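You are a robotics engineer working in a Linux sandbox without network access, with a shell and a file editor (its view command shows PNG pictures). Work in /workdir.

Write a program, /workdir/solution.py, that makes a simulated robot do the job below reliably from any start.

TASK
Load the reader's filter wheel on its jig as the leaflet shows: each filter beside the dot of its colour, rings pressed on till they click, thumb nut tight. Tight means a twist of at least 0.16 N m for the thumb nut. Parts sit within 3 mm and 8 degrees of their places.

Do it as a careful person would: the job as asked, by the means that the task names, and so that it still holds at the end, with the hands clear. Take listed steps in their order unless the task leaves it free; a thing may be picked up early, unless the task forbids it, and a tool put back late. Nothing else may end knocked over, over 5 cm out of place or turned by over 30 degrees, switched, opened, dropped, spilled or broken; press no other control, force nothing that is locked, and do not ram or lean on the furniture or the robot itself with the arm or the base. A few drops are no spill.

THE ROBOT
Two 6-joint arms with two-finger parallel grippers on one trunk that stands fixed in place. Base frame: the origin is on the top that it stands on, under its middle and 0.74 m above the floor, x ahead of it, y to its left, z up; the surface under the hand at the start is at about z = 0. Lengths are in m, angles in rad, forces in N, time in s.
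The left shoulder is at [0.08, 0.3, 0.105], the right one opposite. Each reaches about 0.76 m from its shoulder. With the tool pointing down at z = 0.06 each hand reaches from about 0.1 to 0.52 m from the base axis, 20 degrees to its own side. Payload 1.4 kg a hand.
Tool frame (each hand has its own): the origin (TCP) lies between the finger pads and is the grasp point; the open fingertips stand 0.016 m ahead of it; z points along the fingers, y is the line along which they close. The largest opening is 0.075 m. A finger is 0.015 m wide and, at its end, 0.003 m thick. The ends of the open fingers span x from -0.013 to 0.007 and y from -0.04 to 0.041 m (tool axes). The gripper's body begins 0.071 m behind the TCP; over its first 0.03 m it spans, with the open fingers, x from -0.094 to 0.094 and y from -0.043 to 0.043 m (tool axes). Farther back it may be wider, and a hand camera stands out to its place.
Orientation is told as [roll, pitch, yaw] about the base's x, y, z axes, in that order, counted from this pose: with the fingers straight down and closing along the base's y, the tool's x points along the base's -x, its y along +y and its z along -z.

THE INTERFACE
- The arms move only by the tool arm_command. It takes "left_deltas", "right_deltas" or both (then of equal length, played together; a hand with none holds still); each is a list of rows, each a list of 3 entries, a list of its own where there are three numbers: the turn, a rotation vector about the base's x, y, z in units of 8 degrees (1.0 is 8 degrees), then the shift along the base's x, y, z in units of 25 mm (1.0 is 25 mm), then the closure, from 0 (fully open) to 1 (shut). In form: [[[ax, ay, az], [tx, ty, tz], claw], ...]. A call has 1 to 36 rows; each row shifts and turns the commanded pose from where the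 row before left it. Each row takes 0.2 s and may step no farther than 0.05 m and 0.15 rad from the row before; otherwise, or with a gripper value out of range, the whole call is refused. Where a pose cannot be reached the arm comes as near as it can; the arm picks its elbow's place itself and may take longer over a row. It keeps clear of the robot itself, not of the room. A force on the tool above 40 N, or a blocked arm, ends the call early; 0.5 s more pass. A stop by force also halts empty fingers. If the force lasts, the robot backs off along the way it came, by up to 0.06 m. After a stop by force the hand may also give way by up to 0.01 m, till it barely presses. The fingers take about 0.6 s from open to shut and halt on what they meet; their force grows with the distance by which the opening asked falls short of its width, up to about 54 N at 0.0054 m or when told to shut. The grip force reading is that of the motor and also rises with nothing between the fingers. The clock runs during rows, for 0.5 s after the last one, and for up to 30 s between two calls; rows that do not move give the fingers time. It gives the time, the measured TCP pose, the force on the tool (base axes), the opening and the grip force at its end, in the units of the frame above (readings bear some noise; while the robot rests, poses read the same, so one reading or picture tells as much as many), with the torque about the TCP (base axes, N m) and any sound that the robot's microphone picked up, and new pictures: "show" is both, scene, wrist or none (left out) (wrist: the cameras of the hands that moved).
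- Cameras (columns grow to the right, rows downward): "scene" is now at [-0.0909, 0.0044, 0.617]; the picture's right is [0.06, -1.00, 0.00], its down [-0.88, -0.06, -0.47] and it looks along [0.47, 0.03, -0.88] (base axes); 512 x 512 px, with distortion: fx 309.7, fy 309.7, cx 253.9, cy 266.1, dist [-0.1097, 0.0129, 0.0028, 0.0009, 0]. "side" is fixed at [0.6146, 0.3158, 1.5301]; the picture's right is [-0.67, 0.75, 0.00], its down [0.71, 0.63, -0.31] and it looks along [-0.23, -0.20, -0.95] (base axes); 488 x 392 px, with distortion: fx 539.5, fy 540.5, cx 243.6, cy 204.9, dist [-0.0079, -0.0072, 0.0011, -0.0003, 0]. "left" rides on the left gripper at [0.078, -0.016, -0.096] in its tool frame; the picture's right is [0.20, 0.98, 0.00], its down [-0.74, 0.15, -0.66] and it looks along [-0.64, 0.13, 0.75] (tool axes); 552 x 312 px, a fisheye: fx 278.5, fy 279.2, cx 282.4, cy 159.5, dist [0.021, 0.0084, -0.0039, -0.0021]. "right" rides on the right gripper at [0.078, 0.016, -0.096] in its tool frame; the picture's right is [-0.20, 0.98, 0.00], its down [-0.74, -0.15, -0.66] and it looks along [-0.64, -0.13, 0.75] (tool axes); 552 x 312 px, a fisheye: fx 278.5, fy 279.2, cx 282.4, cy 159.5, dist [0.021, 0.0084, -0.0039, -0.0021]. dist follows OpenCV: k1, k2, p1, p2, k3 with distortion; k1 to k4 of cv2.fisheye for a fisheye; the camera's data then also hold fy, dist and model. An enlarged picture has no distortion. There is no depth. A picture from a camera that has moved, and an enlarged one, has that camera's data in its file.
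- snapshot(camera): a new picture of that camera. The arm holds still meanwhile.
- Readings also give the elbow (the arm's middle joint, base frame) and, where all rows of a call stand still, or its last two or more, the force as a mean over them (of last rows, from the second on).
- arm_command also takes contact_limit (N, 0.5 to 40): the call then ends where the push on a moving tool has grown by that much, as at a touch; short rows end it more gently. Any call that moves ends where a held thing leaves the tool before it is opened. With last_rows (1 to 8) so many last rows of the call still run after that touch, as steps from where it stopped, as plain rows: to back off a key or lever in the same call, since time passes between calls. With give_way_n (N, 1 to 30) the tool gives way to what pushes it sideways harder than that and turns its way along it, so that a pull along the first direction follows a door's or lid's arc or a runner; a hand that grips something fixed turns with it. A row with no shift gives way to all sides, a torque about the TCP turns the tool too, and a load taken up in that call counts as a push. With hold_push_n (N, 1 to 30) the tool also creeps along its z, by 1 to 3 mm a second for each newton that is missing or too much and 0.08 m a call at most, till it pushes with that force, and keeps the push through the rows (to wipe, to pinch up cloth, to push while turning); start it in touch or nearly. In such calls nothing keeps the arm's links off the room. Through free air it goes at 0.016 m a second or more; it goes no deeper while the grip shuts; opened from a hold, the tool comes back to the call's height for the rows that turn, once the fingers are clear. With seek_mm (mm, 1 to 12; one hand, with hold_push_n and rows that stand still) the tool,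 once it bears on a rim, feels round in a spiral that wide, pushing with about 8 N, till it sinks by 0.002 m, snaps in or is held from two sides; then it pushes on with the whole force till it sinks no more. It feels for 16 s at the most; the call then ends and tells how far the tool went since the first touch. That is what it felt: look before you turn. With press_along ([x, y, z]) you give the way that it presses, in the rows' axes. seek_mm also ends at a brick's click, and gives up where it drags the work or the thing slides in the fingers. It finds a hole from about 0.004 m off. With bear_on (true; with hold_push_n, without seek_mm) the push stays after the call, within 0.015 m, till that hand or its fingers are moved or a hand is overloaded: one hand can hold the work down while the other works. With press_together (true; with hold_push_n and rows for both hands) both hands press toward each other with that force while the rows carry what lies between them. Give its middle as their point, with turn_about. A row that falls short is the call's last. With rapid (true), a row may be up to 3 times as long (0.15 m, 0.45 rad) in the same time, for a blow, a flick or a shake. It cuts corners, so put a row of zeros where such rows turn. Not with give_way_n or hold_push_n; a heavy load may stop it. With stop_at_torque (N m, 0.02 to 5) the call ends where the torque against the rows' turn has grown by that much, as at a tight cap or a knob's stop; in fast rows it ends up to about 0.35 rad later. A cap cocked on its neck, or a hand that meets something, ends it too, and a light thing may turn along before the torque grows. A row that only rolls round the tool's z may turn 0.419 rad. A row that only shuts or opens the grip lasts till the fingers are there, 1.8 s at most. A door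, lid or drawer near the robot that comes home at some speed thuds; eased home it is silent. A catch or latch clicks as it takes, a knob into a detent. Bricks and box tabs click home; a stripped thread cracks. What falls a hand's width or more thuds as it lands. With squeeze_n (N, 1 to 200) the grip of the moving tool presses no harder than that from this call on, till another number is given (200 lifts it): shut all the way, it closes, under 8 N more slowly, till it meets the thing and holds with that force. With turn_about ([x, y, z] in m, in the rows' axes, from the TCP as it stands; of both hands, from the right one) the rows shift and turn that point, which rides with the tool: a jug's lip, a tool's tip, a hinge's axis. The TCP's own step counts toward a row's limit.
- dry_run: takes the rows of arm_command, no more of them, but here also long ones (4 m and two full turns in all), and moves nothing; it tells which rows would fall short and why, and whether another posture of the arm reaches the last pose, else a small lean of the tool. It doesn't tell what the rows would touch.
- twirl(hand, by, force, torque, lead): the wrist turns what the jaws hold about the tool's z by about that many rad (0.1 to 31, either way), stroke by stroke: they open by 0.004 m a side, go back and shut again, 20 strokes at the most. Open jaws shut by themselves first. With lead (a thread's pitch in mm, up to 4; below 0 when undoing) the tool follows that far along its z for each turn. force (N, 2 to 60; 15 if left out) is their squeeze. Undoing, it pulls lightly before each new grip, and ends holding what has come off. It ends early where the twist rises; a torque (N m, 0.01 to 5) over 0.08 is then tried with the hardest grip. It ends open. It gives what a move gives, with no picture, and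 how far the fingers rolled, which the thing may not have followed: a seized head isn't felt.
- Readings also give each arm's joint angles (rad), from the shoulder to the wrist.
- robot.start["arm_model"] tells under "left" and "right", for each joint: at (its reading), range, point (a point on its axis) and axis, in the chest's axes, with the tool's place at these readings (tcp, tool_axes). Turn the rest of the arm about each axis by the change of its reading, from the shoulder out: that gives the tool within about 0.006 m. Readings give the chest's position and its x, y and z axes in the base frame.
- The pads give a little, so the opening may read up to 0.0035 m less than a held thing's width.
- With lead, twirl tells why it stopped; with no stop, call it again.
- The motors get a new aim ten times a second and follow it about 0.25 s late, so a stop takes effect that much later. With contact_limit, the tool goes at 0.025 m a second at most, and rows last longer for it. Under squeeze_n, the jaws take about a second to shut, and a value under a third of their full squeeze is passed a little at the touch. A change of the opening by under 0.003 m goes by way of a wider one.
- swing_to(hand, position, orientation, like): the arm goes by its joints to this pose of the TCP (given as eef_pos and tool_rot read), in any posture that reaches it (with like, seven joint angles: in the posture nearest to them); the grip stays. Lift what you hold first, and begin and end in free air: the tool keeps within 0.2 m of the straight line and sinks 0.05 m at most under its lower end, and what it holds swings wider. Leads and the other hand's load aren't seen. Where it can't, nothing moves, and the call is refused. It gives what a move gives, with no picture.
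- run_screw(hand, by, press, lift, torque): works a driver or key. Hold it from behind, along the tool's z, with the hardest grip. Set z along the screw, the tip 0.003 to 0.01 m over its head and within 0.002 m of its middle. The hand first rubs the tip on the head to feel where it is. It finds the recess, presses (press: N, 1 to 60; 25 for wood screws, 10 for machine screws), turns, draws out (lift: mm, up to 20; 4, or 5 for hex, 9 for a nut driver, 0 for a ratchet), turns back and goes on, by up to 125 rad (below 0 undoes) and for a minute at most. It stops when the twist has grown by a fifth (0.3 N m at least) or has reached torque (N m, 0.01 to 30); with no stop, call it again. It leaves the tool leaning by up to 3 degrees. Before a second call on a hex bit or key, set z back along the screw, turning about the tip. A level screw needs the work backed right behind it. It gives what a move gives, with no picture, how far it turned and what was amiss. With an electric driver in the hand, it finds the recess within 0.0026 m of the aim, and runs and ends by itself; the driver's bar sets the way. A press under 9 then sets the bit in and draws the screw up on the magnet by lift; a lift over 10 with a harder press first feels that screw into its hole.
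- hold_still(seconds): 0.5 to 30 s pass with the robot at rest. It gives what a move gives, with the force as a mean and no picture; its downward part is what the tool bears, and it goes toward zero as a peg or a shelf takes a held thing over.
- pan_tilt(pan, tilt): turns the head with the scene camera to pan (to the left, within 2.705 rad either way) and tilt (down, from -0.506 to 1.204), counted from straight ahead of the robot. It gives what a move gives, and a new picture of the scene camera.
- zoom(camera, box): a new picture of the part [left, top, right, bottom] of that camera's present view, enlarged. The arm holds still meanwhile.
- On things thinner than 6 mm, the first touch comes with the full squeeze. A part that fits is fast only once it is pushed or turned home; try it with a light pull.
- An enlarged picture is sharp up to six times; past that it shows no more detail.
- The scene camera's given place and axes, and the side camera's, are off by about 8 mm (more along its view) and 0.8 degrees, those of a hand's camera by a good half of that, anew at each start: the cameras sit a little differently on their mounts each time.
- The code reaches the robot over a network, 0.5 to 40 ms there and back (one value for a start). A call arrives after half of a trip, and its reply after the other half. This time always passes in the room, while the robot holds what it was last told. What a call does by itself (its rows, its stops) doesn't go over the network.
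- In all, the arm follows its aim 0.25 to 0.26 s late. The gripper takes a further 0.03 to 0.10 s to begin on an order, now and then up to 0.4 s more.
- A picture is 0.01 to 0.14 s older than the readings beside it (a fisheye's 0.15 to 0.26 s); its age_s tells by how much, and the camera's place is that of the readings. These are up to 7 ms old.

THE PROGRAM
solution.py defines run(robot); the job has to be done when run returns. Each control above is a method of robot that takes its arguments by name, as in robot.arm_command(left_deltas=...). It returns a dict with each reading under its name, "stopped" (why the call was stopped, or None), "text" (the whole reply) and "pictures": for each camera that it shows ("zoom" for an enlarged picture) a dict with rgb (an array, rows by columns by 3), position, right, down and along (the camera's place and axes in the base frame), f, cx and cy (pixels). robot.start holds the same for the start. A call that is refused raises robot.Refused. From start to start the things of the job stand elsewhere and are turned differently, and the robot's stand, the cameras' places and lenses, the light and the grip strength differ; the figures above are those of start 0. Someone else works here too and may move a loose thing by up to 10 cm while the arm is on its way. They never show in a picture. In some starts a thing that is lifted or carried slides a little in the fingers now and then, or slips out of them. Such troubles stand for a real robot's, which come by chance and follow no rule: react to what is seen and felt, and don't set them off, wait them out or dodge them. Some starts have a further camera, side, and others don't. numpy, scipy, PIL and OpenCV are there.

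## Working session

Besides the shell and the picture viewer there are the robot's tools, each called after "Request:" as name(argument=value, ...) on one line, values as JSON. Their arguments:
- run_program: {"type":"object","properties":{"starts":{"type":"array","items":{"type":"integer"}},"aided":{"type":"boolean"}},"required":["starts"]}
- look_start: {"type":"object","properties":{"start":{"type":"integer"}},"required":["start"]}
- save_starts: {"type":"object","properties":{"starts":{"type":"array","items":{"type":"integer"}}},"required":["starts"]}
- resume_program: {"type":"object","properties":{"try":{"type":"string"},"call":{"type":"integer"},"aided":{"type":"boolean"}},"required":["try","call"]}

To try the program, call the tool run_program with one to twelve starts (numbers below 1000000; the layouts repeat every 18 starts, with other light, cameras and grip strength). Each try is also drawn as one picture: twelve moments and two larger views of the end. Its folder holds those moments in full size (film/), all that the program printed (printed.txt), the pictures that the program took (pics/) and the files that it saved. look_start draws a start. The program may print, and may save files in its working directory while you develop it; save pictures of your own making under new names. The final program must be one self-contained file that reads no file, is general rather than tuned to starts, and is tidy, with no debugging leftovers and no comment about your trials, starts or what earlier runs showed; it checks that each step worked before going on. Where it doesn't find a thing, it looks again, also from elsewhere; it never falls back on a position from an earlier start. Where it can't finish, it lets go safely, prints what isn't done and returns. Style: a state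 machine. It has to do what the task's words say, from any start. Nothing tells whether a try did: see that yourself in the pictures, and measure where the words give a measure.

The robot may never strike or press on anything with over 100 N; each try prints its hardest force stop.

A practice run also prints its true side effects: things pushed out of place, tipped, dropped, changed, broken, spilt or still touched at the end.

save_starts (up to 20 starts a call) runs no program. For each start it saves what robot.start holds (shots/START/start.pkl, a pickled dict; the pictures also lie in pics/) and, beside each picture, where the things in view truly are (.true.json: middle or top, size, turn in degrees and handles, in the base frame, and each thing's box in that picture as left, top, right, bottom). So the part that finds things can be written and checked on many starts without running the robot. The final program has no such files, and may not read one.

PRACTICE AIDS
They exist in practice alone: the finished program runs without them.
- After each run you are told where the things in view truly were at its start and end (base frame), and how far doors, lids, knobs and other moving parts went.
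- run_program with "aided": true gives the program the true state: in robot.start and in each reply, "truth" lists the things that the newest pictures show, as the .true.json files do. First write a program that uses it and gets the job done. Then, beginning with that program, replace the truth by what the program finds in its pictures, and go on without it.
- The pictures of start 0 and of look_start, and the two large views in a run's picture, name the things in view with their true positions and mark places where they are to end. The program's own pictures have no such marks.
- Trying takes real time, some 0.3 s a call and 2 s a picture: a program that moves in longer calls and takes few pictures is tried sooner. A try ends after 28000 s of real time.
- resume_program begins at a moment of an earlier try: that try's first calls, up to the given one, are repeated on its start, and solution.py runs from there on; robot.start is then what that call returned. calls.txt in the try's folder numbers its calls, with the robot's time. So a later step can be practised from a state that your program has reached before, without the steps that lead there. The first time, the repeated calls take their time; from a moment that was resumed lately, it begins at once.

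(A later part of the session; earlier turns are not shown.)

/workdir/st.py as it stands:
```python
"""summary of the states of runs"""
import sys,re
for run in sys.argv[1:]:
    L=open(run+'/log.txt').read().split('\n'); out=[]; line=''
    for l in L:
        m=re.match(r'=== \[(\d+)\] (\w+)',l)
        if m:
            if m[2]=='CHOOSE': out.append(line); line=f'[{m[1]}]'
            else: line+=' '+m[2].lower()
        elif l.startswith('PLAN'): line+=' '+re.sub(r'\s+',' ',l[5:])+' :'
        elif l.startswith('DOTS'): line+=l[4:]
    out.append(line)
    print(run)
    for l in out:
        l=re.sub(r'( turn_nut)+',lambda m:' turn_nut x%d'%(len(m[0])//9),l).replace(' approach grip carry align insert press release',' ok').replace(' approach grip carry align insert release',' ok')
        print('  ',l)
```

Request:
run_program(starts=[18,22,23,24,25,28])

```text
start 18: the program ran to its end; ended at 957 s after 435 calls; force stops 0; side effects: none; picture: runs/045_start18/film.png
truly, at the start (base frame, m): filter wheel middle [0.215, 0.226, 0.013], turned -70.0 degrees; purple filter middle [0.323, -0.171, 0.009], turned -94.0 degrees; blue filter middle [0.172, 0.016, 0.009], turned -176.0 degrees; green filter middle [0.301, -0.293, 0.009], turned -134.0 degrees; yellow filter middle [0.296, -0.218, 0.009], turned -156.0 degrees; orange filter middle [0.179, -0.111, 0.009], turned -31.0 degrees; red filter middle [0.209, -0.055, 0.009], turned -135.0 degrees; dust cover middle [0.475, 0.35, 0.009], turned 66.0 degrees; retaining ring middle [0.406, -0.138, 0.008], turned -6.0 degrees; retaining ring middle [0.397, -0.203, 0.008], turned -101.0 degrees; retaining ring middle [0.416, -0.308, 0.008], turned -70.0 degrees; retaining ring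 middle [0.488, -0.029, 0.008], turned 19.0 degrees; retaining ring middle [0.466, -0.174, 0.008], turned -5.0 degrees; retaining ring middle [0.564, -0.239, 0.008], turned -28.0 degrees; thumb nut middle [0.479, 0.153, 0.012], turned -127.0 degrees; red sample tube middle [0.268, -0.431, 0.065], turned -90.0 degrees
truly, at the end (base frame, m): filter wheel middle [0.387, 0.02, 0.027], turned -90.0 degrees; purple filter middle [0.387, -0.032, 0.026], turned -85.0 degrees; blue filter middle [0.432, -0.006, 0.026], turned -146.0 degrees; green filter middle [0.432, 0.046, 0.026], turned -93.0 degrees; yellow filter middle [0.387, 0.072, 0.026], turned -127.0 degrees; orange filter middle [0.342, 0.046, 0.026], turned -1.0 degrees; red filter middle [0.341, -0.006, 0.026], turned -145.0 degrees; dust cover middle [0.387, 0.02, 0.049], turned 23.0 degrees; retaining ring middle [0.387, -0.032, 0.03], turned -15.0 degrees; retaining ring middle [0.387, 0.072, 0.03], turned -71.0 degrees; retaining ring middle [0.342, -0.006, 0.03], turned -20.0 degrees; retaining ring middle [0.432, -0.006, 0.03], turned 29.0 degrees; retaining ring middle [0.342, 0.046, 0.03], turned 25.0 degrees; retaining ring middle [0.432, 0.046, 0.03], turned -8.0 degrees; thumb nut middle [0.387, 0.02, 0.069], turned -130.0 degrees; blue sample tube middle [0.268, -0.557, 0.065], turned -90.0 degrees
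The filter wheel is loaded.

start 22: the program ran to its end; ended at 1262 s after 544 calls; force stops 0; side effects: none; picture: runs/045_start22/film.png
truly, at the start (base frame, m): filter wheel middle [0.205, 0.227, 0.013], turned -87.0 degrees; purple filter middle [0.316, -0.233, 0.009], turned 0.0 degrees; blue filter middle [0.181, -0.038, 0.009], turned 160.0 degrees; green filter middle [0.251, -0.368, 0.009], turned -125.0 degrees; yellow filter middle [0.211, -0.279, 0.009], turned -59.0 degrees; orange filter middle [0.106, -0.2, 0.009], turned -95.0 degrees; red filter middle [0.261, -0.151, 0.009], turned -23.0 degrees; dust cover middle [0.424, 0.24, 0.009], turned -96.0 degrees; retaining ring middle [0.33, -0.107, 0.008], turned -116.0 degrees; retaining ring middle [0.414, -0.223, 0.008], turned -174.0 degrees; retaining ring middle [0.36, -0.336, 0.008], turned 59.0 degrees; retaining ring middle [0.459, -0.135, 0.008], turned -22.0 degrees; retaining ring middle [0.601, -0.244, 0.008], turned -149.0 degrees; retaining ring middle [0.485, -0.33, 0.008], turned 16.0 degrees; thumb nut middle [0.487, 0.051, 0.012], turned -88.0 degrees; red sample tube middle [0.268, -0.431, 0.065], turned -90.0 degrees
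truly, at the end (base frame, m): filter wheel middle [0.387, 0.02, 0.027], turned -85.0 degrees; purple filter middle [0.392, -0.032, 0.026], turned 37.0 degrees; blue filter middle [0.434, -0.001, 0.026], turned -165.0 degrees; green filter middle [0.429, 0.05, 0.026], turned 43.0 degrees; yellow filter middle [0.382, 0.072, 0.026], turned 27.0 degrees; orange filter middle [0.34, 0.042, 0.026], turned -40.0 degrees; red filter middle [0.344, -0.009, 0.026], turned -8.0 degrees; dust cover middle [0.386, 0.02, 0.049], turned -126.0 degrees; retaining ring middle [0.392, -0.031, 0.03], turned -101.0 degrees; retaining ring middle [0.344, -0.01, 0.03], turned -129.0 degrees; retaining ring middle [0.434, -0.001, 0.03], turned 94.0 degrees; retaining ring middle [0.34, 0.042, 0.03], turned 13.0 degrees; retaining ring middle [0.429, 0.05, 0.03], turned -169.0 degrees; retaining ring middle [0.382, 0.072, 0.03], turned 70.0 degrees; thumb nut middle [0.387, 0.02, 0.069], turned -121.0 degrees; blue sample tube middle [0.268, -0.557, 0.065], turned -90.0 degrees
The filter wheel is loaded.

start 23: the program ran to its end; ended at 875 s after 401 calls; force stops 0; side effects: none; picture: runs/045_start23/film.png
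truly, at the start (base frame, m): filter wheel middle [0.316, 0.212, 0.013], turned -72.0 degrees; purple filter middle [0.251, -0.137, 0.009], turned -130.0 degrees; blue filter middle [0.227, 0.046, 0.009], turned -102.0 degrees; green filter middle [0.238, -0.316, 0.009], turned 22.0 degrees; yellow filter middle [0.221, -0.186, 0.009], turned 174.0 degrees; orange filter middle [0.103, -0.182, 0.009], turned 95.0 degrees; red filter middle [0.272, -0.009, 0.009], turned 69.0 degrees; dust cover middle [0.523, 0.378, 0.009], turned -25.0 degrees; retaining ring middle [0.345, -0.09, 0.008], turned 124.0 degrees; retaining ring middle [0.33, -0.207, 0.008], turned 70.0 degrees; retaining ring middle [0.397, -0.23, 0.008], turned -85.0 degrees; retaining ring middle [0.467, -0.116, 0.008], turned 156.0 degrees; retaining ring middle [0.478, -0.19, 0.008], turned -128.0 degrees; retaining ring middle [0.528, -0.292, 0.008], turned -133.0 degrees; thumb nut middle [0.466, 0.161, 0.012], turned 55.0 degrees; red sample tube middle [0.268, -0.431, 0.065], turned -90.0 degrees
truly, at the end (base frame, m): filter wheel middle [0.387, 0.02, 0.027], turned -90.0 degrees; purple filter middle [0.387, -0.032, 0.026], turned -130.0 degrees; blue filter middle [0.432, -0.006, 0.026], turned -122.0 degrees; green filter middle [0.432, 0.046, 0.026], turned 33.0 degrees; yellow filter middle [0.386, 0.072, 0.026], turned -156.0 degrees; orange filter middle [0.342, 0.046, 0.026], turned 115.0 degrees; red filter middle [0.342, -0.006, 0.026], turned 69.0 degrees; dust cover middle [0.387, 0.019, 0.049], turned -75.0 degrees; retaining ring middle [0.432, 0.046, 0.03], turned 163.0 degrees; retaining ring middle [0.342, 0.045, 0.03], turned 99.0 degrees; retaining ring middle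 [0.342, -0.007, 0.03], turned -45.0 degrees; retaining ring middle [0.387, -0.032, 0.03], turned 146.0 degrees; retaining ring middle [0.432, -0.006, 0.03], turned -118.0 degrees; retaining ring middle [0.387, 0.072, 0.03], turned -84.0 degrees; thumb nut middle [0.387, 0.02, 0.069], turned 42.0 degrees; blue sample tube middle [0.268, -0.557, 0.065], turned -90.0 degrees
The filter wheel is loaded.

start 24: the program ran to its end; ended at 928 s after 415 calls; force stops 0; side effects: none; picture: runs/045_start24/film.png
truly, at the start (base frame, m): filter wheel middle [0.253, 0.225, 0.013], turned -52.0 degrees; purple filter middle [0.207, -0.08, 0.009], turned 22.0 degrees; blue filter middle [0.289, -0.062, 0.009], turned -82.0 degrees; green filter middle [0.342, -0.371, 0.009], turned 101.0 degrees; yellow filter middle [0.207, -0.328, 0.009], turned 141.0 degrees; orange filter middle [0.125, -0.18, 0.009], turned -43.0 degrees; red filter middle [0.252, -0.146, 0.009], turned -140.0 degrees; dust cover middle [0.562, 0.389, 0.009], turned -44.0 degrees; retaining ring middle [0.324, -0.153, 0.008], turned -86.0 degrees; retaining ring middle [0.395, -0.183, 0.008], turned -102.0 degrees; retaining ring middle [0.409, -0.252, 0.008], turned -74.0 degrees; retaining ring middle [0.415, -0.118, 0.008], turned 106.0 degrees; retaining ring middle [0.497, -0.26, 0.008], turned 169.0 degrees; retaining ring middle [0.585, -0.291, 0.008], turned -163.0 degrees; thumb nut middle [0.425, 0.171, 0.012], turned 43.0 degrees; red sample tube middle [0.268, -0.431, 0.065], turned -90.0 degrees
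truly, at the end (base frame, m): filter wheel middle [0.387, 0.02, 0.027], turned -90.0 degrees; purple filter middle [0.387, -0.032, 0.026], turned -17.0 degrees; blue filter middle [0.432, -0.006, 0.026], turned -62.0 degrees; green filter middle [0.431, 0.046, 0.026], turned -179.0 degrees; yellow filter middle [0.387, 0.071, 0.026], turned -129.0 degrees; orange filter middle [0.341, 0.045, 0.026], turned -24.0 degrees; red filter middle [0.342, -0.007, 0.026], turned -130.0 degrees; dust cover middle [0.387, 0.02, 0.049], turned -94.0 degrees; retaining ring middle [0.342, 0.045, 0.03], turned -66.0 degrees; retaining ring middle [0.342, -0.007, 0.03], turned -72.0 degrees; retaining ring middle [0.432, -0.006, 0.03], turned -63.0 degrees; retaining ring middle [0.387, -0.032, 0.03], turned 83.0 degrees; retaining ring middle [0.386, 0.072, 0.03], turned -141.0 degrees; retaining ring middle [0.432, 0.046, 0.03], turned -143.0 degrees; thumb nut middle [0.387, 0.02, 0.069], turned 40.0 degrees; tube block middle [0.267, -0.495, 0.025], turned -90.0 degrees
The filter wheel is loaded.

start 25: the program ran to its end; ended at 918 s after 413 calls; force stops 0; side effects: none; picture: runs/045_start25/film.png
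truly, at the start (base frame, m): filter wheel middle [0.26, 0.251, 0.013], turned -42.0 degrees; purple filter middle [0.293, -0.184, 0.009], turned 76.0 degrees; blue filter middle [0.218, -0.089, 0.009], turned 136.0 degrees; green filter middle [0.299, -0.32, 0.009], turned -50.0 degrees; yellow filter middle [0.236, -0.236, 0.009], turned -60.0 degrees; orange filter middle [0.345, -0.24, 0.009], turned -93.0 degrees; red filter middle [0.258, 0.013, 0.009], turned 71.0 degrees; dust cover middle [0.464, 0.37, 0.009], turned 93.0 degrees; retaining ring middle [0.329, -0.11, 0.008], turned -63.0 degrees; retaining ring middle [0.408, -0.225, 0.008], turned -96.0 degrees; retaining ring middle [0.359, -0.362, 0.008], turned -68.0 degrees; retaining ring middle [0.403, -0.123, 0.008], turned 39.0 degrees; retaining ring middle [0.526, -0.284, 0.008], turned -22.0 degrees; retaining ring middle [0.475, -0.181, 0.008], turned 51.0 degrees; thumb nut middle [0.428, 0.133, 0.012], turned -176.0 degrees; red sample tube middle [0.268, -0.431, 0.065], turned -90.0 degrees
truly, at the end (base frame, m): filter wheel middle [0.387, 0.02, 0.027], turned -90.0 degrees; purple filter middle [0.387, -0.032, 0.026], turned 86.0 degrees; blue filter middle [0.433, -0.006, 0.026], turned 166.0 degrees; green filter middle [0.432, 0.046, 0.026], turned 0.0 degrees; yellow filter middle [0.387, 0.072, 0.026], turned -9.0 degrees; orange filter middle [0.342, 0.046, 0.026], turned -52.0 degrees; red filter middle [0.342, -0.006, 0.026], turned 60.0 degrees; dust cover middle [0.387, 0.02, 0.049], turned 43.0 degrees; retaining ring middle [0.432, -0.006, 0.03], turned -43.0 degrees; retaining ring middle [0.342, -0.006, 0.03], turned -56.0 degrees; retaining ring middle [0.432,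 0.046, 0.03], turned -48.0 degrees; retaining ring middle [0.342, 0.046, 0.03], turned 59.0 degrees; retaining ring middle [0.387, 0.072, 0.03], turned 27.0 degrees; retaining ring middle [0.387, -0.032, 0.03], turned 41.0 degrees; thumb nut middle [0.387, 0.02, 0.069], turned -179.0 degrees; tube block middle [0.267, -0.495, 0.025], turned -90.0 degrees
The filter wheel is loaded.

start 28: the program ran to its end; ended at 1085 s after 506 calls; force stops 0; side effects: none; picture: runs/045_start28/film.png
truly, at the start (base frame, m): filter wheel middle [0.172, -0.003, 0.013], turned -169.0 degrees; purple filter middle [0.359, -0.415, 0.009], turned 16.0 degrees; blue filter middle [0.14, -0.308, 0.009], turned 13.0 degrees; green filter middle [0.29, -0.531, 0.009], turned -5.0 degrees; yellow filter middle [0.137, -0.52, 0.009], turned -56.0 degrees; orange filter middle [0.178, -0.42, 0.009], turned -16.0 degrees; red filter middle [0.273, -0.308, 0.009], turned -12.0 degrees; dust cover middle [0.406, 0.15, 0.009], turned -73.0 degrees; retaining ring middle [0.34, -0.254, 0.008], turned 102.0 degrees; retaining ring middle [0.262, -0.395, 0.008], turned -121.0 degrees; retaining ring middle [0.417, -0.437, 0.008], turned 153.0 degrees; retaining ring middle [0.356, -0.343, 0.008], turned -114.0 degrees; retaining ring middle [0.422, -0.359, 0.008], turned -75.0 degrees; retaining ring middle [0.525, -0.402, 0.008], turned 129.0 degrees; thumb nut middle [0.322, -0.023, 0.012], turned -24.0 degrees; wheel leaflet middle [0.572, -0.095, 0.133], turned -94.0 degrees
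truly, at the end (base frame, m): filter wheel middle [0.337, -0.13, 0.027], turned -90.0 degrees; purple filter middle [0.337, -0.182, 0.026], turned 55.0 degrees; blue filter middle [0.382, -0.156, 0.026], turned 2.0 degrees; green filter middle [0.381, -0.105, 0.026], turned 25.0 degrees; yellow filter middle [0.337, -0.079, 0.026], turned 175.0 degrees; orange filter middle [0.292, -0.104, 0.026], turned 35.0 degrees; red filter middle [0.292, -0.156, 0.026], turned 19.0 degrees; dust cover middle [0.336, -0.13, 0.049], turned -93.0 degrees; retaining ring middle [0.336, -0.182, 0.03], turned 102.0 degrees; retaining ring middle [0.292, -0.104, 0.03], turned -41.0 degrees; retaining ring middle [0.382, -0.104, 0.03], turned -157.0 degrees; retaining ring middle [0.292, -0.156, 0.03], turned -64.0 degrees; retaining ring middle [0.382, -0.156, 0.03], turned -15.0 degrees; retaining ring middle [0.337, -0.078, 0.03], turned -151.0 degrees; thumb nut middle [0.337, -0.13, 0.069], turned -67.0 degrees; blue sample tube middle [0.218, -0.665, 0.065], turned -90.0 degrees
The filter wheel is loaded.
```

```bash
cd /workdir; cp -r src old/src045; python3 st.py runs/045_start* | grep -v ": ok$" | head -150
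```

```text
runs/045_start18
    survey
   [54] read_dots ['red', 'purple', 'blue', 'green', 'yellow', 'orange']
   [287] cover <- cover [476.49 347.42 0.04] left cost 0.78 tilt 12 pick 10 put -40 cpu 1.3 : approach grip carry recover search
   [329] nut <- nut [481.83 151.44 -0.01] left cost 1.26 tilt 20 pick -20 put 20 cpu 1.9 : approach grip carry align start_nut turn_nut x14 finish
runs/045_start22
    survey
   [53] read_dots ['red', 'purple', 'blue', 'green', 'yellow', 'orange']
   [142] orange filter at pocket 6 <- orange filter [ 105.84 -200.69 -0.01] right cost 1.47 tilt 12 pick 30 put 50 cpu 3.0 : approach recover search
   [297] ring at pocket 4 <- ring [ 602.31 -245.95 -0.01] right cost 2.04 tilt 36 pick 60 put 70 cpu 1.2 : approach grip carry align insert press align insert press align insert press set_down review comb
   [367] green filter at pocket 4 <- green filter [425.21 52.97 31.33] right lean 36 cost 0.78 tilt 32 pick 30 put None cpu 8.6 : approach grip set_down
   [452] nut <- nut [487.9 50.24 0.01] left cost 1.38 tilt 16 pick 0 put 10 cpu 1.7 : approach grip carry align start_nut turn_nut x13 finish
runs/045_start23
    survey
   [52] read_dots ['red', 'purple', 'blue', 'green', 'yellow', 'orange']
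   [302] nut <- nut [468.36 160.54 -0.01] left cost 1.46 tilt 20 pick -20 put 10 cpu 1.7 : approach grip carry align start_nut turn_nut x14 finish
runs/045_start24
    survey
   [54] read_dots ['red', 'purple', 'blue', 'green', 'yellow', 'orange']
   [78] purple filter at pocket 2 <- purple filter [208.01 -81.36 -0.24] right cost 0.77 tilt 8 pick 60 put 30 cpu 8.3 : approach recover search
   [321] nut <- nut [426.74 169.05 -0.01] left cost 1.36 tilt 28 pick -20 put 20 cpu 1.7 : approach grip carry align start_nut turn_nut x14 finish
runs/045_start25
    survey
   [57] read_dots ['red', 'purple', 'blue', 'green', 'yellow', 'orange']
   [321] nut <- nut [429.63 132.22 -0. ] left cost 1.31 tilt 24 pick -20 put 20 cpu 1.8 : approach grip carry align start_nut turn_nut x13 finish
runs/045_start28
    survey
   [46] wheel <- wheel [172.52 -2.82 0.07] right cost 1.07 tilt 0 pick 60 put 140 cpu 1.8 : ok recover search comb
   [148] read_dots ['red', 'purple', 'blue', 'green', 'yellow', 'orange']
   [243] blue filter at pocket 3 <- blue filter [ 141.15 -310.25 -0.01] right cost 4.03 tilt -32 pick -70 put -70 cpu 6.3 : approach grip recover search
   [417] nut <- nut [323.33 -23.5 0. ] right cost 0.81 tilt 4 pick 60 put 60 cpu 2.1 : approach grip carry align start_nut turn_nut x13 finish
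```

```bash
cd /workdir; wc -l src/*; cat src/h_job.py
```

```text
   118 src/a_geom.py
   210 src/b_shapes.py
   307 src/c_vision.py
    81 src/d_belief.py
   246 src/e_arm.py
   341 src/f_bench.py
   216 src/g_plan.py
   534 src/h_job.py
  2053 total
# ---------------------------------------------------------------- the job

LOOKOUT = 0.07                  # the hand first looks at a part from this height above its grip
ASIDE = 100 * DEG               # how far an idle arm swings out
MOST_ROUNDS = 16                # times that a part is fetched for one step
NUT_SQUEEZE, NUT_TWIST = 35, 0.35
MOST_STROKES = 45


class State(Enum):
    SURVEY = auto()
    CHOOSE = auto()
    SEARCH = auto()
    COMB = auto()
    READ_DOTS = auto()
    REVIEW = auto()
    APPROACH = auto()
    GRIP = auto()
    CARRY = auto()
    ALIGN = auto()
    INSERT = auto()
    PRESS = auto()
    START_NUT = auto()
    TURN_NUT = auto()
    RELEASE = auto()
    SET_DOWN = auto()
    RECOVER = auto()
    FINISH = auto()
    END = auto()


@dataclass(eq=False)
class Step:
    kind: Kind
    pocket: int = None
    colour: str = ""
    done: bool = False
    part: Thing = None

    @property
    def seat(self):
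        """Where its part belongs, on the jig or the wheel."""
        offset = 0 if self.pocket is None else POCKET_RADIUS * heading(POCKET_ANGLES[self.pocket])
        return pose(offset + UP * FITS[self.kind].seat)

    @property
    def name(self):
        where = "" if self.pocket is None else f" at pocket {self.pocket + 1}"
        return f"{self.colour} {self.kind.name}{where}".strip()


class Job:
    """The state machine. Each state is the method of its name, which returns the next state."""

    def __init__(self, robot):
        self.robot, self.bench = robot, Bench(robot)
        self.planner = Planner(self.bench)
        self.steps = [Step(WHEEL), *(Step(kind, pocket) for kind in (FILTER, RING) for pocket in range(6)), Step(COVER), Step(NUT)]
        self.step = self.part = self.plan = self.wheel = None
        self.rounds = self.searches = self.misfits = self.strokes = 0

    def run(self, state=State.SURVEY):
        while state is not State.END:
            try:
                state = getattr(self, state.name.lower())()
            except self.robot.Refused:
                state = State.END if state is State.FINISH else State.FINISH if state is State.RECOVER else State.RECOVER
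        undone = [step.name for step in self.waiting]
        print("Not done: " + ", ".join(undone) if undone else "The filter wheel is loaded.")

    # ------------------------------------------------------------ what is at hand

    @property
    def waiting(self):
        return [step for step in self.steps if not step.done]

    @property
    def arm(self):
        return self.plan.arm

    @property
    def base(self):
        return self.wheel or self.bench.jig

    def seat(self, step=None):
        return self.base.pose() @ (step or self.step).seat

    def holding(self):
        return self.part is not None and self.part.parent is self.arm and self.arm.opening > self.part.kind.width - 0.007

    def missing(self, kind):
        """The colours of the parts of this kind that are still needed but not known to be anywhere."""
        steps = [step for step in self.waiting if step.kind is kind]
        found = [thing.colour for thing in self.bench.loose() if thing.kind is kind]
        if kind is not FILTER:
            return [""] * (len(steps) - len(found))
        return [colour for colour in HUES if colour not in found and any(step.colour in (colour, "") for step in steps)]

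    def all_found(self):
        return not any(self.missing(kind) for kind in PARTS)

    def hand_for(self, frame):
        """Where the tool has to be for the part in it to stand at frame."""
        hand = frame @ inv(self.part.local())
        if self.part.kind.mark:
            return hand
        return frame @ upright((0, 0, 0), self.plan.put_yaw - hand_yaw(hand)) @ inv(self.part.local())

    def offset(self):
        """How far the part is from its seat."""
        return self.part.place() - self.seat()[:3, 3]

    # ------------------------------------------------------------ moving about and looking round

    def travel(self, arm, goal, snug=True):
        load = self.part if self.part is not None and self.part.parent is arm else None
        return arm.glide(self.planner.way(arm, goal, load), 0.035, snug)

    def park(self, arm, swing=ASIDE):
        """Takes the arm up and out of the way: to its own side, or straight ahead."""
        azimuth = swing * np.sign(arm.chain.foot[1])
        goal = pose(arm.chain.foot + (0.37 if swing else 0.3) * heading(azimuth) + 0.21 * UP, tool_rotation(azimuth, 30 * DEG))
        if norm(arm.place() - goal[:3, 3]) > 0.04:
            self.travel(arm, goal, snug=False)

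    def make_way(self, arm):
        for other in self.bench.arms:
            if other is not arm:
                self.park(other)

    def panorama(self):
        return [self.bench.head.face(np.array([0.25, y, 0])) for y in (-0.45, 0.45, 0)]

    def lookouts(self, places, radius, most_visits=6):
        """Rounds of views of the places: the head's with the arms aside and ahead, then a hand's of the first ones."""
        bench = self.bench
        for swing in (ASIDE, 0):
            for arm in bench.arms:
                self.park(arm, swing)
            yield ((bench.gaze(place, radius), place) for place in places)
        for place in places[:most_visits]:
            arm = min(bench.arms, key=lambda arm: norm(place - arm.chain.foot))
            azimuth, distance = arm.chain.azimuth(place), norm((place - arm.chain.foot)[:2])
            reach = np.clip(distance - 0.12, 0.15, 0.36)
            self.make_way(arm)
            self.travel(arm, pose(arm.chain.foot + reach * heading(azimuth) + 0.17 * UP,
                                  tool_rotation(azimuth, np.interp(distance, (0.2, 0.55), (0, 28 * DEG)))), snug=False)
            yield [(bench.look(arm, place, radius), place)]

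    def find(self, kinds, middle, enough):
        """Scans the table round middle for these kinds till enough() holds; tells whether it does."""
        places = [middle * (1, 1, 0) + (x, y, 0) for y in (0, -0.28, 0.28) for x in (0.07, -0.18)]
        for views in self.lookouts(places, 0.2):
            for view, place in views:
                self.bench.scan(view, place, 0.2, kinds)
            if enough():
                return True
        return False

    # ------------------------------------------------------------ finding and choosing

    def survey(self):
        bench, eye = self.bench, self.bench.head.pose()
        ahead = np.array([0.36, 0.45 * eye[1, 2] / eye[0, 2], 0])
        views = self.panorama()
        for arm in bench.arms:
            bench.calibrate(arm)
            self.park(arm)
        views += self.panorama()
        if not self.find([JIG], ahead, lambda: bench.loose(JIG)):
            return State.FINISH
        bench.jig = bench.loose(JIG)[0]
        bench.sight(bench.jig, bench.gaze(bench.jig.place(), 0.13), PUSHED)
        self.find(PARTS, bench.jig.place(), self.all_found)
        bench.clutter = Clutter(bench.jig, views, bench.things, [arm.chain.foot for arm in bench.arms])
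        return State.CHOOSE

    def search(self):
        self.searches += 1
        for thing in self.bench.loose():
            self.bench.forget(thing)
        return State.CHOOSE if self.find(PARTS, self.bench.jig.place(), self.all_found) else State.COMB

    def comb(self):
        """Looks closely, patch by patch from where the last part was lost, for parts that have tumbled or lie on something."""
        bench, kind = self.bench, self.waiting[0].kind
        reach = 0.06 if kind.radius > 0.05 else 0.095
        pitch, start = 1.4 * reach, (self.part or bench.jig).place() * (1, 1, 0)
        places = [start + (x * pitch, y * pitch, 0.01) for x in range(-8, 9) for y in range(-12, 13)]
        places = [place for place in places if 0.02 < place[0] < 0.68 and abs(place[1] - bench.jig.place()[1]) < 0.58]
        places.sort(key=lambda place: norm(place - start))
        for views in self.lookouts(places[:36], reach + kind.radius + 0.005, 5):
            for view, place in views:
                bench.scan(view, place, reach, [kind])
                if self.missing(kind):
                    bench.comb(view, place, reach, kind, self.missing(kind))
                if not self.missing(kind):
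                    return State.CHOOSE
        bench.mirages.clear()
        return State.CHOOSE

    def read_dots(self):
        """Gives each pocket the colour of its dot."""
        bench, wheel, names = self.bench, self.wheel, [None] * 6
        for [(view, _)] in self.lookouts([wheel.place()], 0.085):
            if bench.sight(wheel, view, FIXED):
                names = [dot_name(view, wheel.pose(), angle) or name for angle, name in zip(POCKET_ANGLES, names)]
            unseen = set(HUES) - set(names)
            if len(unseen) == names.count(None) <= 1:
                for step in self.steps:
                    if step.kind is FILTER:
                        step.colour = names[step.pocket] or unseen.pop()
                return State.CHOOSE
        return State.FINISH

    def review(self):
        """A ring wouldn't go on. If the filter under it doesn't sit right, that is to be done again."""
        below = next(step for step in self.steps if step.kind is FILTER and step.pocket == self.step.pocket)
        if not any(self.seated(below, below.part, view) for [(view, _)] in self.lookouts([below.part.place()], 0.1)):
            below.done, self.part = False, below.part
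            self.bench.forget(below.part)
            return State.COMB
        return State.CHOOSE

    def options(self, choices):
        """Plans for these pairs of a step and an upright part, the best first."""
        planner, picks, puts = self.planner, {}, {}
        for step, thing in choices:
            if thing not in picks:
                picks[thing] = {arm: planner.grips(arm, thing, thing.kind.hold(thing.pose())) for arm in self.bench.arms}
            if step not in puts:
                puts[step] = {arm: planner.fittings(arm, thing, self.seat(step)) for arm in self.bench.arms}
        options = [(planner.direct(thing, self.seat(step), picks[thing], puts[step]), step, thing) for step, thing in choices]
        options.sort(key=lambda option: option[0].cost)
        if options and options[0][0].cost > 3:
            for step, thing in {thing: (step, thing) for _, step, thing in options[::-1]}.values():
                options.append((planner.indirect(thing, self.seat(step), picks[thing], puts[step]), step, thing))
        return options

    def choose(self):
        """Of the steps that are due, picks the easiest, its part and the grip. Parts that lie astray come first."""
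        bench = self.bench
        self.rounds += 1
        if not self.waiting or self.rounds > MOST_ROUNDS:
            return State.FINISH
        kind = self.waiting[0].kind
        if kind is FILTER and not self.waiting[0].colour:
            return State.READ_DOTS
        choices = [(step, thing) for step in self.waiting if step.kind is kind for thing in bench.loose(kind, step.colour)]
        for astray in (True, False):
            some = [(step, thing) for step, thing in choices if thing.astray == astray]
            tumbled = {thing: step for step, thing in some if lean_of(thing.pose()) > UPRIGHT}
            options = [(self.planner.righting(arm, thing), step, thing) for thing, step in tumbled.items() for arm in bench.arms]
            options += self.options([(step, thing) for step, thing in some if thing not in tumbled])
            best = min(options, key=lambda option: option[0].cost, default=None)
            if best is not None and best[0].cost < np.inf:
                (self.plan, self.step, self.part), self.misfits = best, 0
                return State.APPROACH
        return State.SEARCH if self.searches < 4 else State.FINISH

    # ------------------------------------------------------------ fetching a part

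    def grip_place(self):
        return grip_pose(self.part.kind.hold(self.part.pose()), self.plan.pick_yaw, self.plan.tilt)

    def approach(self):
        """Goes above the part and sees that it is there and that the fingers have room round it."""
        bench, arm, part, plan = self.bench, self.arm, self.part, self.plan
        self.make_way(arm)
        arm.closure = 1 - (part.kind.width + OPEN_PLAY) / 0.075
        if plan.put_yaw is not None and (part.kind is WHEEL or not arm.has_bearings):
            # A loose part may have been moved, so it is no good as the first thing for a hand to go by.
            self.travel(arm, raised(grip_pose(part.kind.hold(self.seat()), plan.put_yaw, plan.tilt), FITS[part.kind].hover))
            bench.take_bearings(self.base, bench.look(arm, self.base.place() + 0.01 * UP, 0.12))
        if not self.travel(arm, backed(self.grip_place(), LOOKOUT)):
            return State.RECOVER
        place = part.place()
        view = bench.look(arm, place, 0.12)
        bench.find_again(part, view)
        bench.refresh(view, place, 0.08)
        if part not in bench.things or not self.planner.allows(arm, part, self.grip_place()):
            return State.CHOOSE
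        if not self.travel(arm, raised(self.grip_place(), APPROACH)):
            return State.RECOVER
        if not bench.sight(part, bench.close_up(arm, part), ROLLED if part.astray else PUSHED):
            return State.RECOVER
        return State.GRIP

    def grip(self):
        bench, arm, part = self.bench, self.arm, self.part
        goal, kind = self.grip_place(), part.kind
        for _ in range(3):
            if not arm.move(goal):
                return State.RECOVER
            miss = norm(arm.place() - goal[:3, 3])
            if not 2 * MM < miss < 5 * MM:
                break
        if miss > 3 * MM:
            return State.RECOVER
        arm.set_opening(0)
        if not -5 * MM < arm.opening - kind.width < 2 * MM:
            return State.RECOVER
        # The fingers centre the part between them and square it.
        held = inv(arm.pose()) @ part.pose()
        squared = rot(np.cross(held[:3, 2], held[:3, 2] * (1, 0, 1))) @ held[:3, :3]
        part.attach(arm, kind.about(apply(held, UP * kind.waist) * (1, 0, 1), squared), GRIPPED)
        arm.move(raised(arm.pose(), APPROACH))
        if not self.holding():
            return State.RECOVER
        if not bench.sight(part, bench.close_up(arm, part), SLIPPED):
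            return State.SET_DOWN
        return State.SET_DOWN if self.plan.put_yaw is None else State.CARRY

    def carry(self):
        goal = self.hand_for(raised(self.seat(), FITS[self.part.kind].hover))
        return State.ALIGN if self.travel(self.arm, goal) and self.holding() else State.RECOVER

    # ------------------------------------------------------------ fitting it

    def inspect(self):
        """Looks at the part in the hand and at what it goes on; tells whether the part shows."""
        bench, part = self.bench, self.part
        view = bench.look(self.arm, part.place() + 0.005 * UP, FITS[part.kind].view)
        seen = bench.sight(part, view, SLIPPED, only_news=True)
        bench.take_bearings(self.base, view)
        return seen

    def align(self):
        """Brings the part down to its gate, right above its seat."""
        fit, arm = FITS[self.part.kind], self.arm
        stops = [((0, 0, fit.gate), 0.8 * MM)]
        if self.part.kind is WHEEL and self.offset()[2] > fit.gate + 0.01:
            # The stud passes the flat side of the wheel's bore first.
            stops[:0] = [((MM, 0, fit.hover), MM), ((MM, 0, fit.gate), 3 * MM)]
        seen, sure = self.inspect(), arm.has_bearings
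        for aim, tolerance in stops:
            for leeway in np.array([0, 0.1, 0.3, 0.5, 0.8, 1.7]) * MM:
                goal = self.seat() @ pose(aim)
                miss = self.part.place() - goal[:3, 3]
                if seen and sure and norm(miss[:2]) < tolerance + leeway and abs(miss[2]) < 3 * MM:
                    break
                goal = goal if seen and sure else raised(self.part.pose(), 0.005)
                if not arm.move(self.hand_for(goal), snug=True) or not self.holding():
                    return State.RECOVER
                seen, sure = self.inspect(), sure or arm.has_bearings
            else:
                return State.SET_DOWN
        # If the part has slid, the fingers may now be in the way of its last bit.
        last = raised(self.hand_for(self.seat()), 3 * MM)
        if self.planner.costs(arm, last[None], 0, self.part.kind.width, self.part)[0] == np.inf:
            return State.SET_DOWN
        return State.START_NUT if self.part.kind is NUT else State.INSERT

    def insert(self):
        """Lowers the part bit by bit. Where it lags behind, it has met a rim, and the hand feels for the hole."""
        arm, lag, felt = self.arm, FITS[self.part.kind].lag, False
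        aim = self.offset()[2]
        while aim > MM:
            depth = aim + 0.5 * MM if aim < 0.013 else 0.009
            arm.lower(depth)
            aim -= depth
            if not self.holding():
                return State.RECOVER
            if self.offset()[2] - max(aim, 0) > lag:
                if felt:
                    return self.misfit()
                arm.send([arm.row()] * 2, hold_push_n=8, seek_mm=5, press_along=[0, 0, -1])
                felt, aim = True, self.offset()[2]
        self.inspect()
        if self.offset()[2] > lag or norm(self.offset()[:2]) > 4 * MM:
            return self.misfit()
        return State.PRESS if self.part.kind is RING else State.RELEASE

    def misfit(self):
        """Lifts the part off again, to try anew from above or with another grip."""
        self.misfits += 1
        self.arm.move(raised(self.arm.pose(), max(FITS[self.part.kind].gate - self.offset()[2], 0)), 0.004)
        return State.RECOVER if not self.holding() else State.ALIGN if self.misfits < 3 else State.SET_DOWN

    def press(self):
        """Presses a ring till it clicks: lightly, then harder and feeling for the middle of its collar."""
        arm = self.arm
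        for options in ({"hold_push_n": 8}, {"hold_push_n": 18, "seek_mm": 6}):
            if "snap" not in arm.heard and self.holding():
                arm.send([arm.row()] * 8, press_along=[0, 0, -1], **options)
        return State.RELEASE if "snap" in arm.heard else self.misfit()

    def stroke(self, angle, pace=7 * DEG, **options):
        """Turns the hand clockwise about the stud; tells whether the twist stopped it."""
        arm, axis = self.arm, pose(self.part.place())
        turns = np.linspace(0, -angle, int(angle / pace) + 2)
        readings = arm.readings_for([axis @ upright((0, 0, 0), turn) @ inv(axis) @ arm.pose() for turn in turns])
        rows = [arm.row(difference(after, before)) for before, after in zip(readings, readings[1:])]
        return "torque" in (arm.send(rows + [arm.row()] * 2, stop_at_torque=NUT_TWIST, **options)["stopped"] or "")

    def start_nut(self):
        """Sets the nut on the stud, gives it its first stroke, and tries it with a light pull."""
        arm, nut = self.arm, self.part
        lengths = self.planner.strokes(arm, nut, self.seat())[1]
        length = lengths[np.abs(wrap(YAWS - self.plan.put_yaw)).argmin(), np.abs(TILTS - self.plan.tilt).argmin()]
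        arm.lower(self.offset()[2] - 0.005)
        self.stroke(max(length, 40 * DEG), hold_push_n=3, press_along=[0, 0, -1])
        height = self.offset()[2]
        arm.lower(-0.007)
        if self.holding() and self.offset()[2] - height > 4 * MM:
            self.misfits += 1
            return State.CARRY if self.misfits < 4 else State.SET_DOWN
        arm.lower(0.007)
        self.let_go(pose(UP * (FITS[NUT].seat + height)))
        self.strokes = 0
        return State.TURN_NUT

    def turn_nut(self):
        """Takes the nut anew and turns it by a stroke. It is tight when it stands on its seat and bears the twist."""
        bench, arm, nut = self.bench, self.arm, self.part
        self.strokes += 1
        costs, lengths = self.planner.strokes(arm, nut, self.seat())
        if self.strokes > MOST_STROKES or costs.min() == np.inf:
            return State.FINISH
        best = np.unravel_index((costs + 0.5 * np.abs(TILTS - self.plan.tilt)).argmin(), costs.shape)
        tilt, back = TILTS[best[1]], (YAWS[best[0]] - hand_yaw(arm.pose()) + 1) % (2 * np.pi) - 1
        yaws = hand_yaw(arm.pose()) + np.linspace(0, back, 12)
        tilts = np.linspace(self.plan.tilt, tilt, 12)
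        arm.glide(arm.readings_for([grip_pose(NUT.hold(nut.pose()), *angles) for angles in zip(yaws, tilts)]), 0.035)
        self.plan.tilt = tilt
        bench.belief.widen(nut.block, spread(0, (0, 0, 0.5)))
        view = bench.look(arm, nut.place() + 0.005 * UP, FITS[NUT].view)
        bench.take_bearings(self.base, view)
        bench.sight(nut, view, SLIPPED)
        grip = grip_pose(NUT.hold(nut.pose()), yaws[-1], tilt)
        if norm(arm.place() - grip[:3, 3]) > 2 * MM:
            arm.move(grip)
        arm.set_opening(0, squeeze_n=NUT_SQUEEZE)
        if arm.opening < NUT.width - 7 * MM:
            return State.RECOVER
        push = {"hold_push_n": 3, "press_along": [0, 0, -1]} if self.strokes > 2 and self.offset()[2] > 6 * MM else {}
        self.step.done = self.stroke(lengths[best], **push) and self.offset()[2] < 3 * MM and self.bears_twist()
        arm.set_opening(NUT.width + OPEN_PLAY)
        return State.FINISH if self.step.done else State.TURN_NUT

    def bears_twist(self):
        """Turns on in small steps; tells whether the twist, read at rest, reaches what is wanted."""
        arm, axis = self.arm, pose(self.part.place())
        for _ in range(10):
            before, after = arm.readings_for([arm.pose(), axis @ upright((0, 0, 0), -2 * DEG) @ inv(axis) @ arm.pose()])
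            if arm.send([arm.row(difference(after, before))] + [arm.row()] * 2)[f"{arm.side}_ft_torque"][2] > NUT_TWIST:
                return True
        return False

    def let_go(self, seat):
        self.arm.ease()
        self.arm.set_opening(self.part.kind.width + (OPEN_PLAY if self.part.kind is NUT else RELEASE_PLAY))
        self.part.attach(self.base, seat, spread((0.3, 0.3, 1), (0.3, 0.3, 0.5)))

    def seated(self, step, part, view):
        """Whether the view shows the part flat on the step's seat."""
        if not (self.bench.take_bearings(self.base, view) and self.bench.sight(part, view, SEATED, strict=True)):
            return False
        miss = difference(part.local(), step.seat)
        return norm(miss[3:]) < 2.5 * MM and norm(miss[:2]) < 5 * DEG

    def release(self):
        """Lets go, and sees that the part sits where it belongs. Of a ring, the click has told that already."""
        arm, part, step = self.arm, self.part, self.step
        self.let_go(step.seat)
        for height in (0.03, 0.015, 0.015):
            self.travel(arm, raised(arm.pose(), height), snug=False)
            if self.seated(step, part, self.bench.look(arm, part.place() + 0.005 * UP, FITS[part.kind].view)) or part.kind is RING:
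                if step.part is None:
                    self.rounds = self.searches = 0
                step.done, step.part, self.wheel = True, part, self.wheel or part
                return State.CHOOSE
        return State.RECOVER

    # ------------------------------------------------------------ when it doesn't go straight

    def set_down(self):
        """Lays the part on the table, as planned or at any free place, to take it anew."""
        arm, part, kind = self.arm, self.part, self.part.kind
        if norm(self.offset()[:2]) < 0.01 and self.offset()[2] < FITS[kind].hover:
            arm.move(raised(arm.pose(), FITS[kind].hover - self.offset()[2]), 0.004)
        halt = self.plan.halt or self.planner.halt_for(arm, part)
        if halt is None:
            return State.FINISH

        def hand(height):
            return raised(kind.resting(halt.place, tool_rotation(halt.yaw, halt.tilt) @ part.local()[:3, :3]), height) @ inv(part.local())

        if not self.travel(arm, hand(APPROACH)) or not self.holding():
            return State.RECOVER
        self.bench.sight(part, self.bench.close_up(arm, part), SLIPPED, only_news=True)
        arm.move(hand(0.006))
        arm.lower(kind.rims(part.pose())[:, 2].min() + 1.5 * MM)
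        arm.ease()
        arm.set_opening(kind.width + OPEN_PLAY)
        if halt.pitch:
            part.attach(None, kind.resting(part.waist(), rot(UP * halt.yaw) @ rot((0, halt.pitch, 0))), ROLLED)
        else:
            part.attach(None, upright(part.waist() * (1, 1, 0), yaw_of(part.pose())), PUSHED)
        self.travel(arm, raised(arm.pose(), APPROACH), snug=False)
        return State.REVIEW if kind is RING and self.misfits > 2 else State.CHOOSE

    def recover(self):
        """Backs off. A part that isn't in the hand as it should be is looked for anew."""
        if self.plan is None:
            return State.FINISH
        bench, arm, part = self.bench, self.arm, self.part
        self.rounds += 1
        if part.parent is None:
            self.planner.failed.append((arm, self.grip_place()))
        if not self.holding() and not self.step.done:
            bench.forget(part)
            arm.set_opening(part.kind.width + OPEN_PLAY)
        self.travel(arm, backed(arm.pose(), 0.04), snug=False)
        if self.rounds > MOST_ROUNDS:
            return State.FINISH
        return State.SET_DOWN if self.holding() else State.SEARCH

    def finish(self):
        """Lets go of whatever is still held, on what lies below it, and takes both hands clear."""
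        if self.plan is not None:
            arm = self.arm
            if self.holding():
                arm.send(arm.rows([raised(arm.command, -self.part.place()[2])], 0.004), contact_limit=12)
                self.part.attach(None, self.part.pose(), PUSHED)
            arm.set_opening(max(arm.opening, self.part.kind.width + OPEN_PLAY))
            self.travel(arm, raised(arm.pose(), 0.04), snug=False)
        for arm in self.bench.arms:
            self.park(arm)
        return State.END


def run(robot):
    Job(robot).run()
```

```bash
cd /workdir; python3 st.py runs/045_start22; ls runs/045_start22; cat runs/045_start22/printed.txt | tail -20; cat lg.py
```

```text
runs/045_start22
    survey
   [26] wheel <- wheel [205.24 233.52 0.05] left cost 1.17 tilt 16 pick 0 put 0 cpu 1.2 : ok
   [53] read_dots ['red', 'purple', 'blue', 'green', 'yellow', 'orange']
   [56] red filter at pocket 1 <- red filter [ 260.8 -152.28 -0. ] right cost 0.70 tilt 8 pick 40 put 50 cpu 10.4 : ok
   [76] purple filter at pocket 2 <- purple filter [ 316.47 -234.29 -0.01] right cost 0.78 tilt 12 pick 10 put 40 cpu 8.2 : ok
   [95] blue filter at pocket 3 <- blue filter [181.59 -38.46 -0. ] left cost 0.80 tilt 12 pick -70 put -40 cpu 6.9 : ok
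   [119] yellow filter at pocket 5 <- yellow filter [ 210.81 -280.65 -0.01] right cost 1.09 tilt 20 pick -30 put 50 cpu 4.8 : ok
   [142] orange filter at pocket 6 <- orange filter [ 105.84 -200.69 -0.01] right cost 1.47 tilt 12 pick 30 put 50 cpu 3.0 : approach recover search
   [158] orange filter at pocket 6 <- orange filter [ 153.6 -227.88 -0.01] right cost 0.96 tilt 12 pick 0 put 50 cpu 3.1 : ok
   [180] green filter at pocket 4 <- green filter [ 251.41 -369.99 -0. ] right cost 1.88 tilt 36 pick -80 put 40 cpu 1.5 : ok
   [198] ring at pocket 1 <- ring [ 414.84 -224.39 -0.01] right cost 0.75 tilt 8 pick 10 put 50 cpu 8.7 : ok
   [217] ring at pocket 2 <- ring [ 330.19 -108.29 -0. ] left cost 0.81 tilt 12 pick -60 put -50 cpu 7.1 : ok
   [240] ring at pocket 6 <- ring [ 460.16 -136.95 0.02] right cost 0.84 tilt 12 pick 20 put 50 cpu 5.8 : ok
   [261] ring at pocket 3 <- ring [ 361.23 -337.9 -0.01] right cost 0.95 tilt 16 pick -10 put 20 cpu 3.9 : ok
   [279] ring at pocket 5 <- ring [ 486.04 -332.73 -0.01] right cost 0.96 tilt 20 pick 0 put 50 cpu 2.6 : ok
   [297] ring at pocket 4 <- ring [ 602.31 -245.95 -0.01] right cost 2.04 tilt 36 pick 60 put 70 cpu 1.2 : approach grip carry align insert press align insert press align insert press set_down review comb
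   [367] green filter at pocket 4 <- green filter [425.21 52.97 31.33] right lean 36 cost 0.78 tilt 32 pick 30 put None cpu 8.6 : approach grip set_down
   [384] green filter at pocket 4 <- green filter [ 239.82 -100.16 0. ] left cost 0.85 tilt 12 pick -70 put -40 cpu 2.3 : ok
   [408] ring at pocket 4 <- ring [ 320.44 -135.66 0. ] left cost 0.98 tilt 16 pick -60 put -50 cpu 2.1 : ok
   [427] cover <- cover [423.81 238.09 0.03] left cost 0.76 tilt 12 pick -10 put -40 cpu 2.0 : ok
   [452] nut <- nut [487.9 50.24 0.01] left cost 1.38 tilt 16 pick 0 put 10 cpu 1.7 : approach grip carry align start_nut turn_nut x13 finish
calls.pkl
calls.txt
ck119.pkl
ck142.pkl
ck158.pkl
ck180.pkl
ck198.pkl
ck217.pkl
ck240.pkl
ck26.pkl
ck261.pkl
ck279.pkl
ck297.pkl
ck367.pkl
ck384.pkl
ck408.pkl
ck427.pkl
ck452.pkl
ck53.pkl
ck56.pkl
ck76.pkl
ck95.pkl
clutter.png
film
film.png
job.pkl
log.txt
meas.pkl
ov
pics
printed.txt
solution.py
The filter wheel is loaded.
"""the log of a run between two call numbers, shortened"""
import sys,re
run,a,b=sys.argv[1],int(sys.argv[2]),int(sys.argv[3]); n=0
if not run.startswith('runs'): run='runs/'+run.replace('_','_start')
for l in open(run+'/log.txt'):
    m=re.search(r'\[(\d+)\]',l)
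    if m: n=int(m[1])
    if a<=n<=b and not l.startswith(('   ->','FOUND')):
        l=re.sub(r'\s+',' ',l.strip()).replace('[ ','[').replace(' ]',']')
        l=re.sub(r' rest \[.*','',l); l=re.sub(r"\{'stopped in.*",'',l).replace(' {} ',' ').replace('; the commanded pose is now the measured one','')
        l=re.sub(r'(\.\d)\d+',r'\1',l) if 'share' not in l else re.sub(r'(share \d\.\d\d.*? at )(.*)',lambda m:m[1]+re.sub(r'(\.\d)\d+',r'\1',m[2]),l)
        print(l[:260])
```

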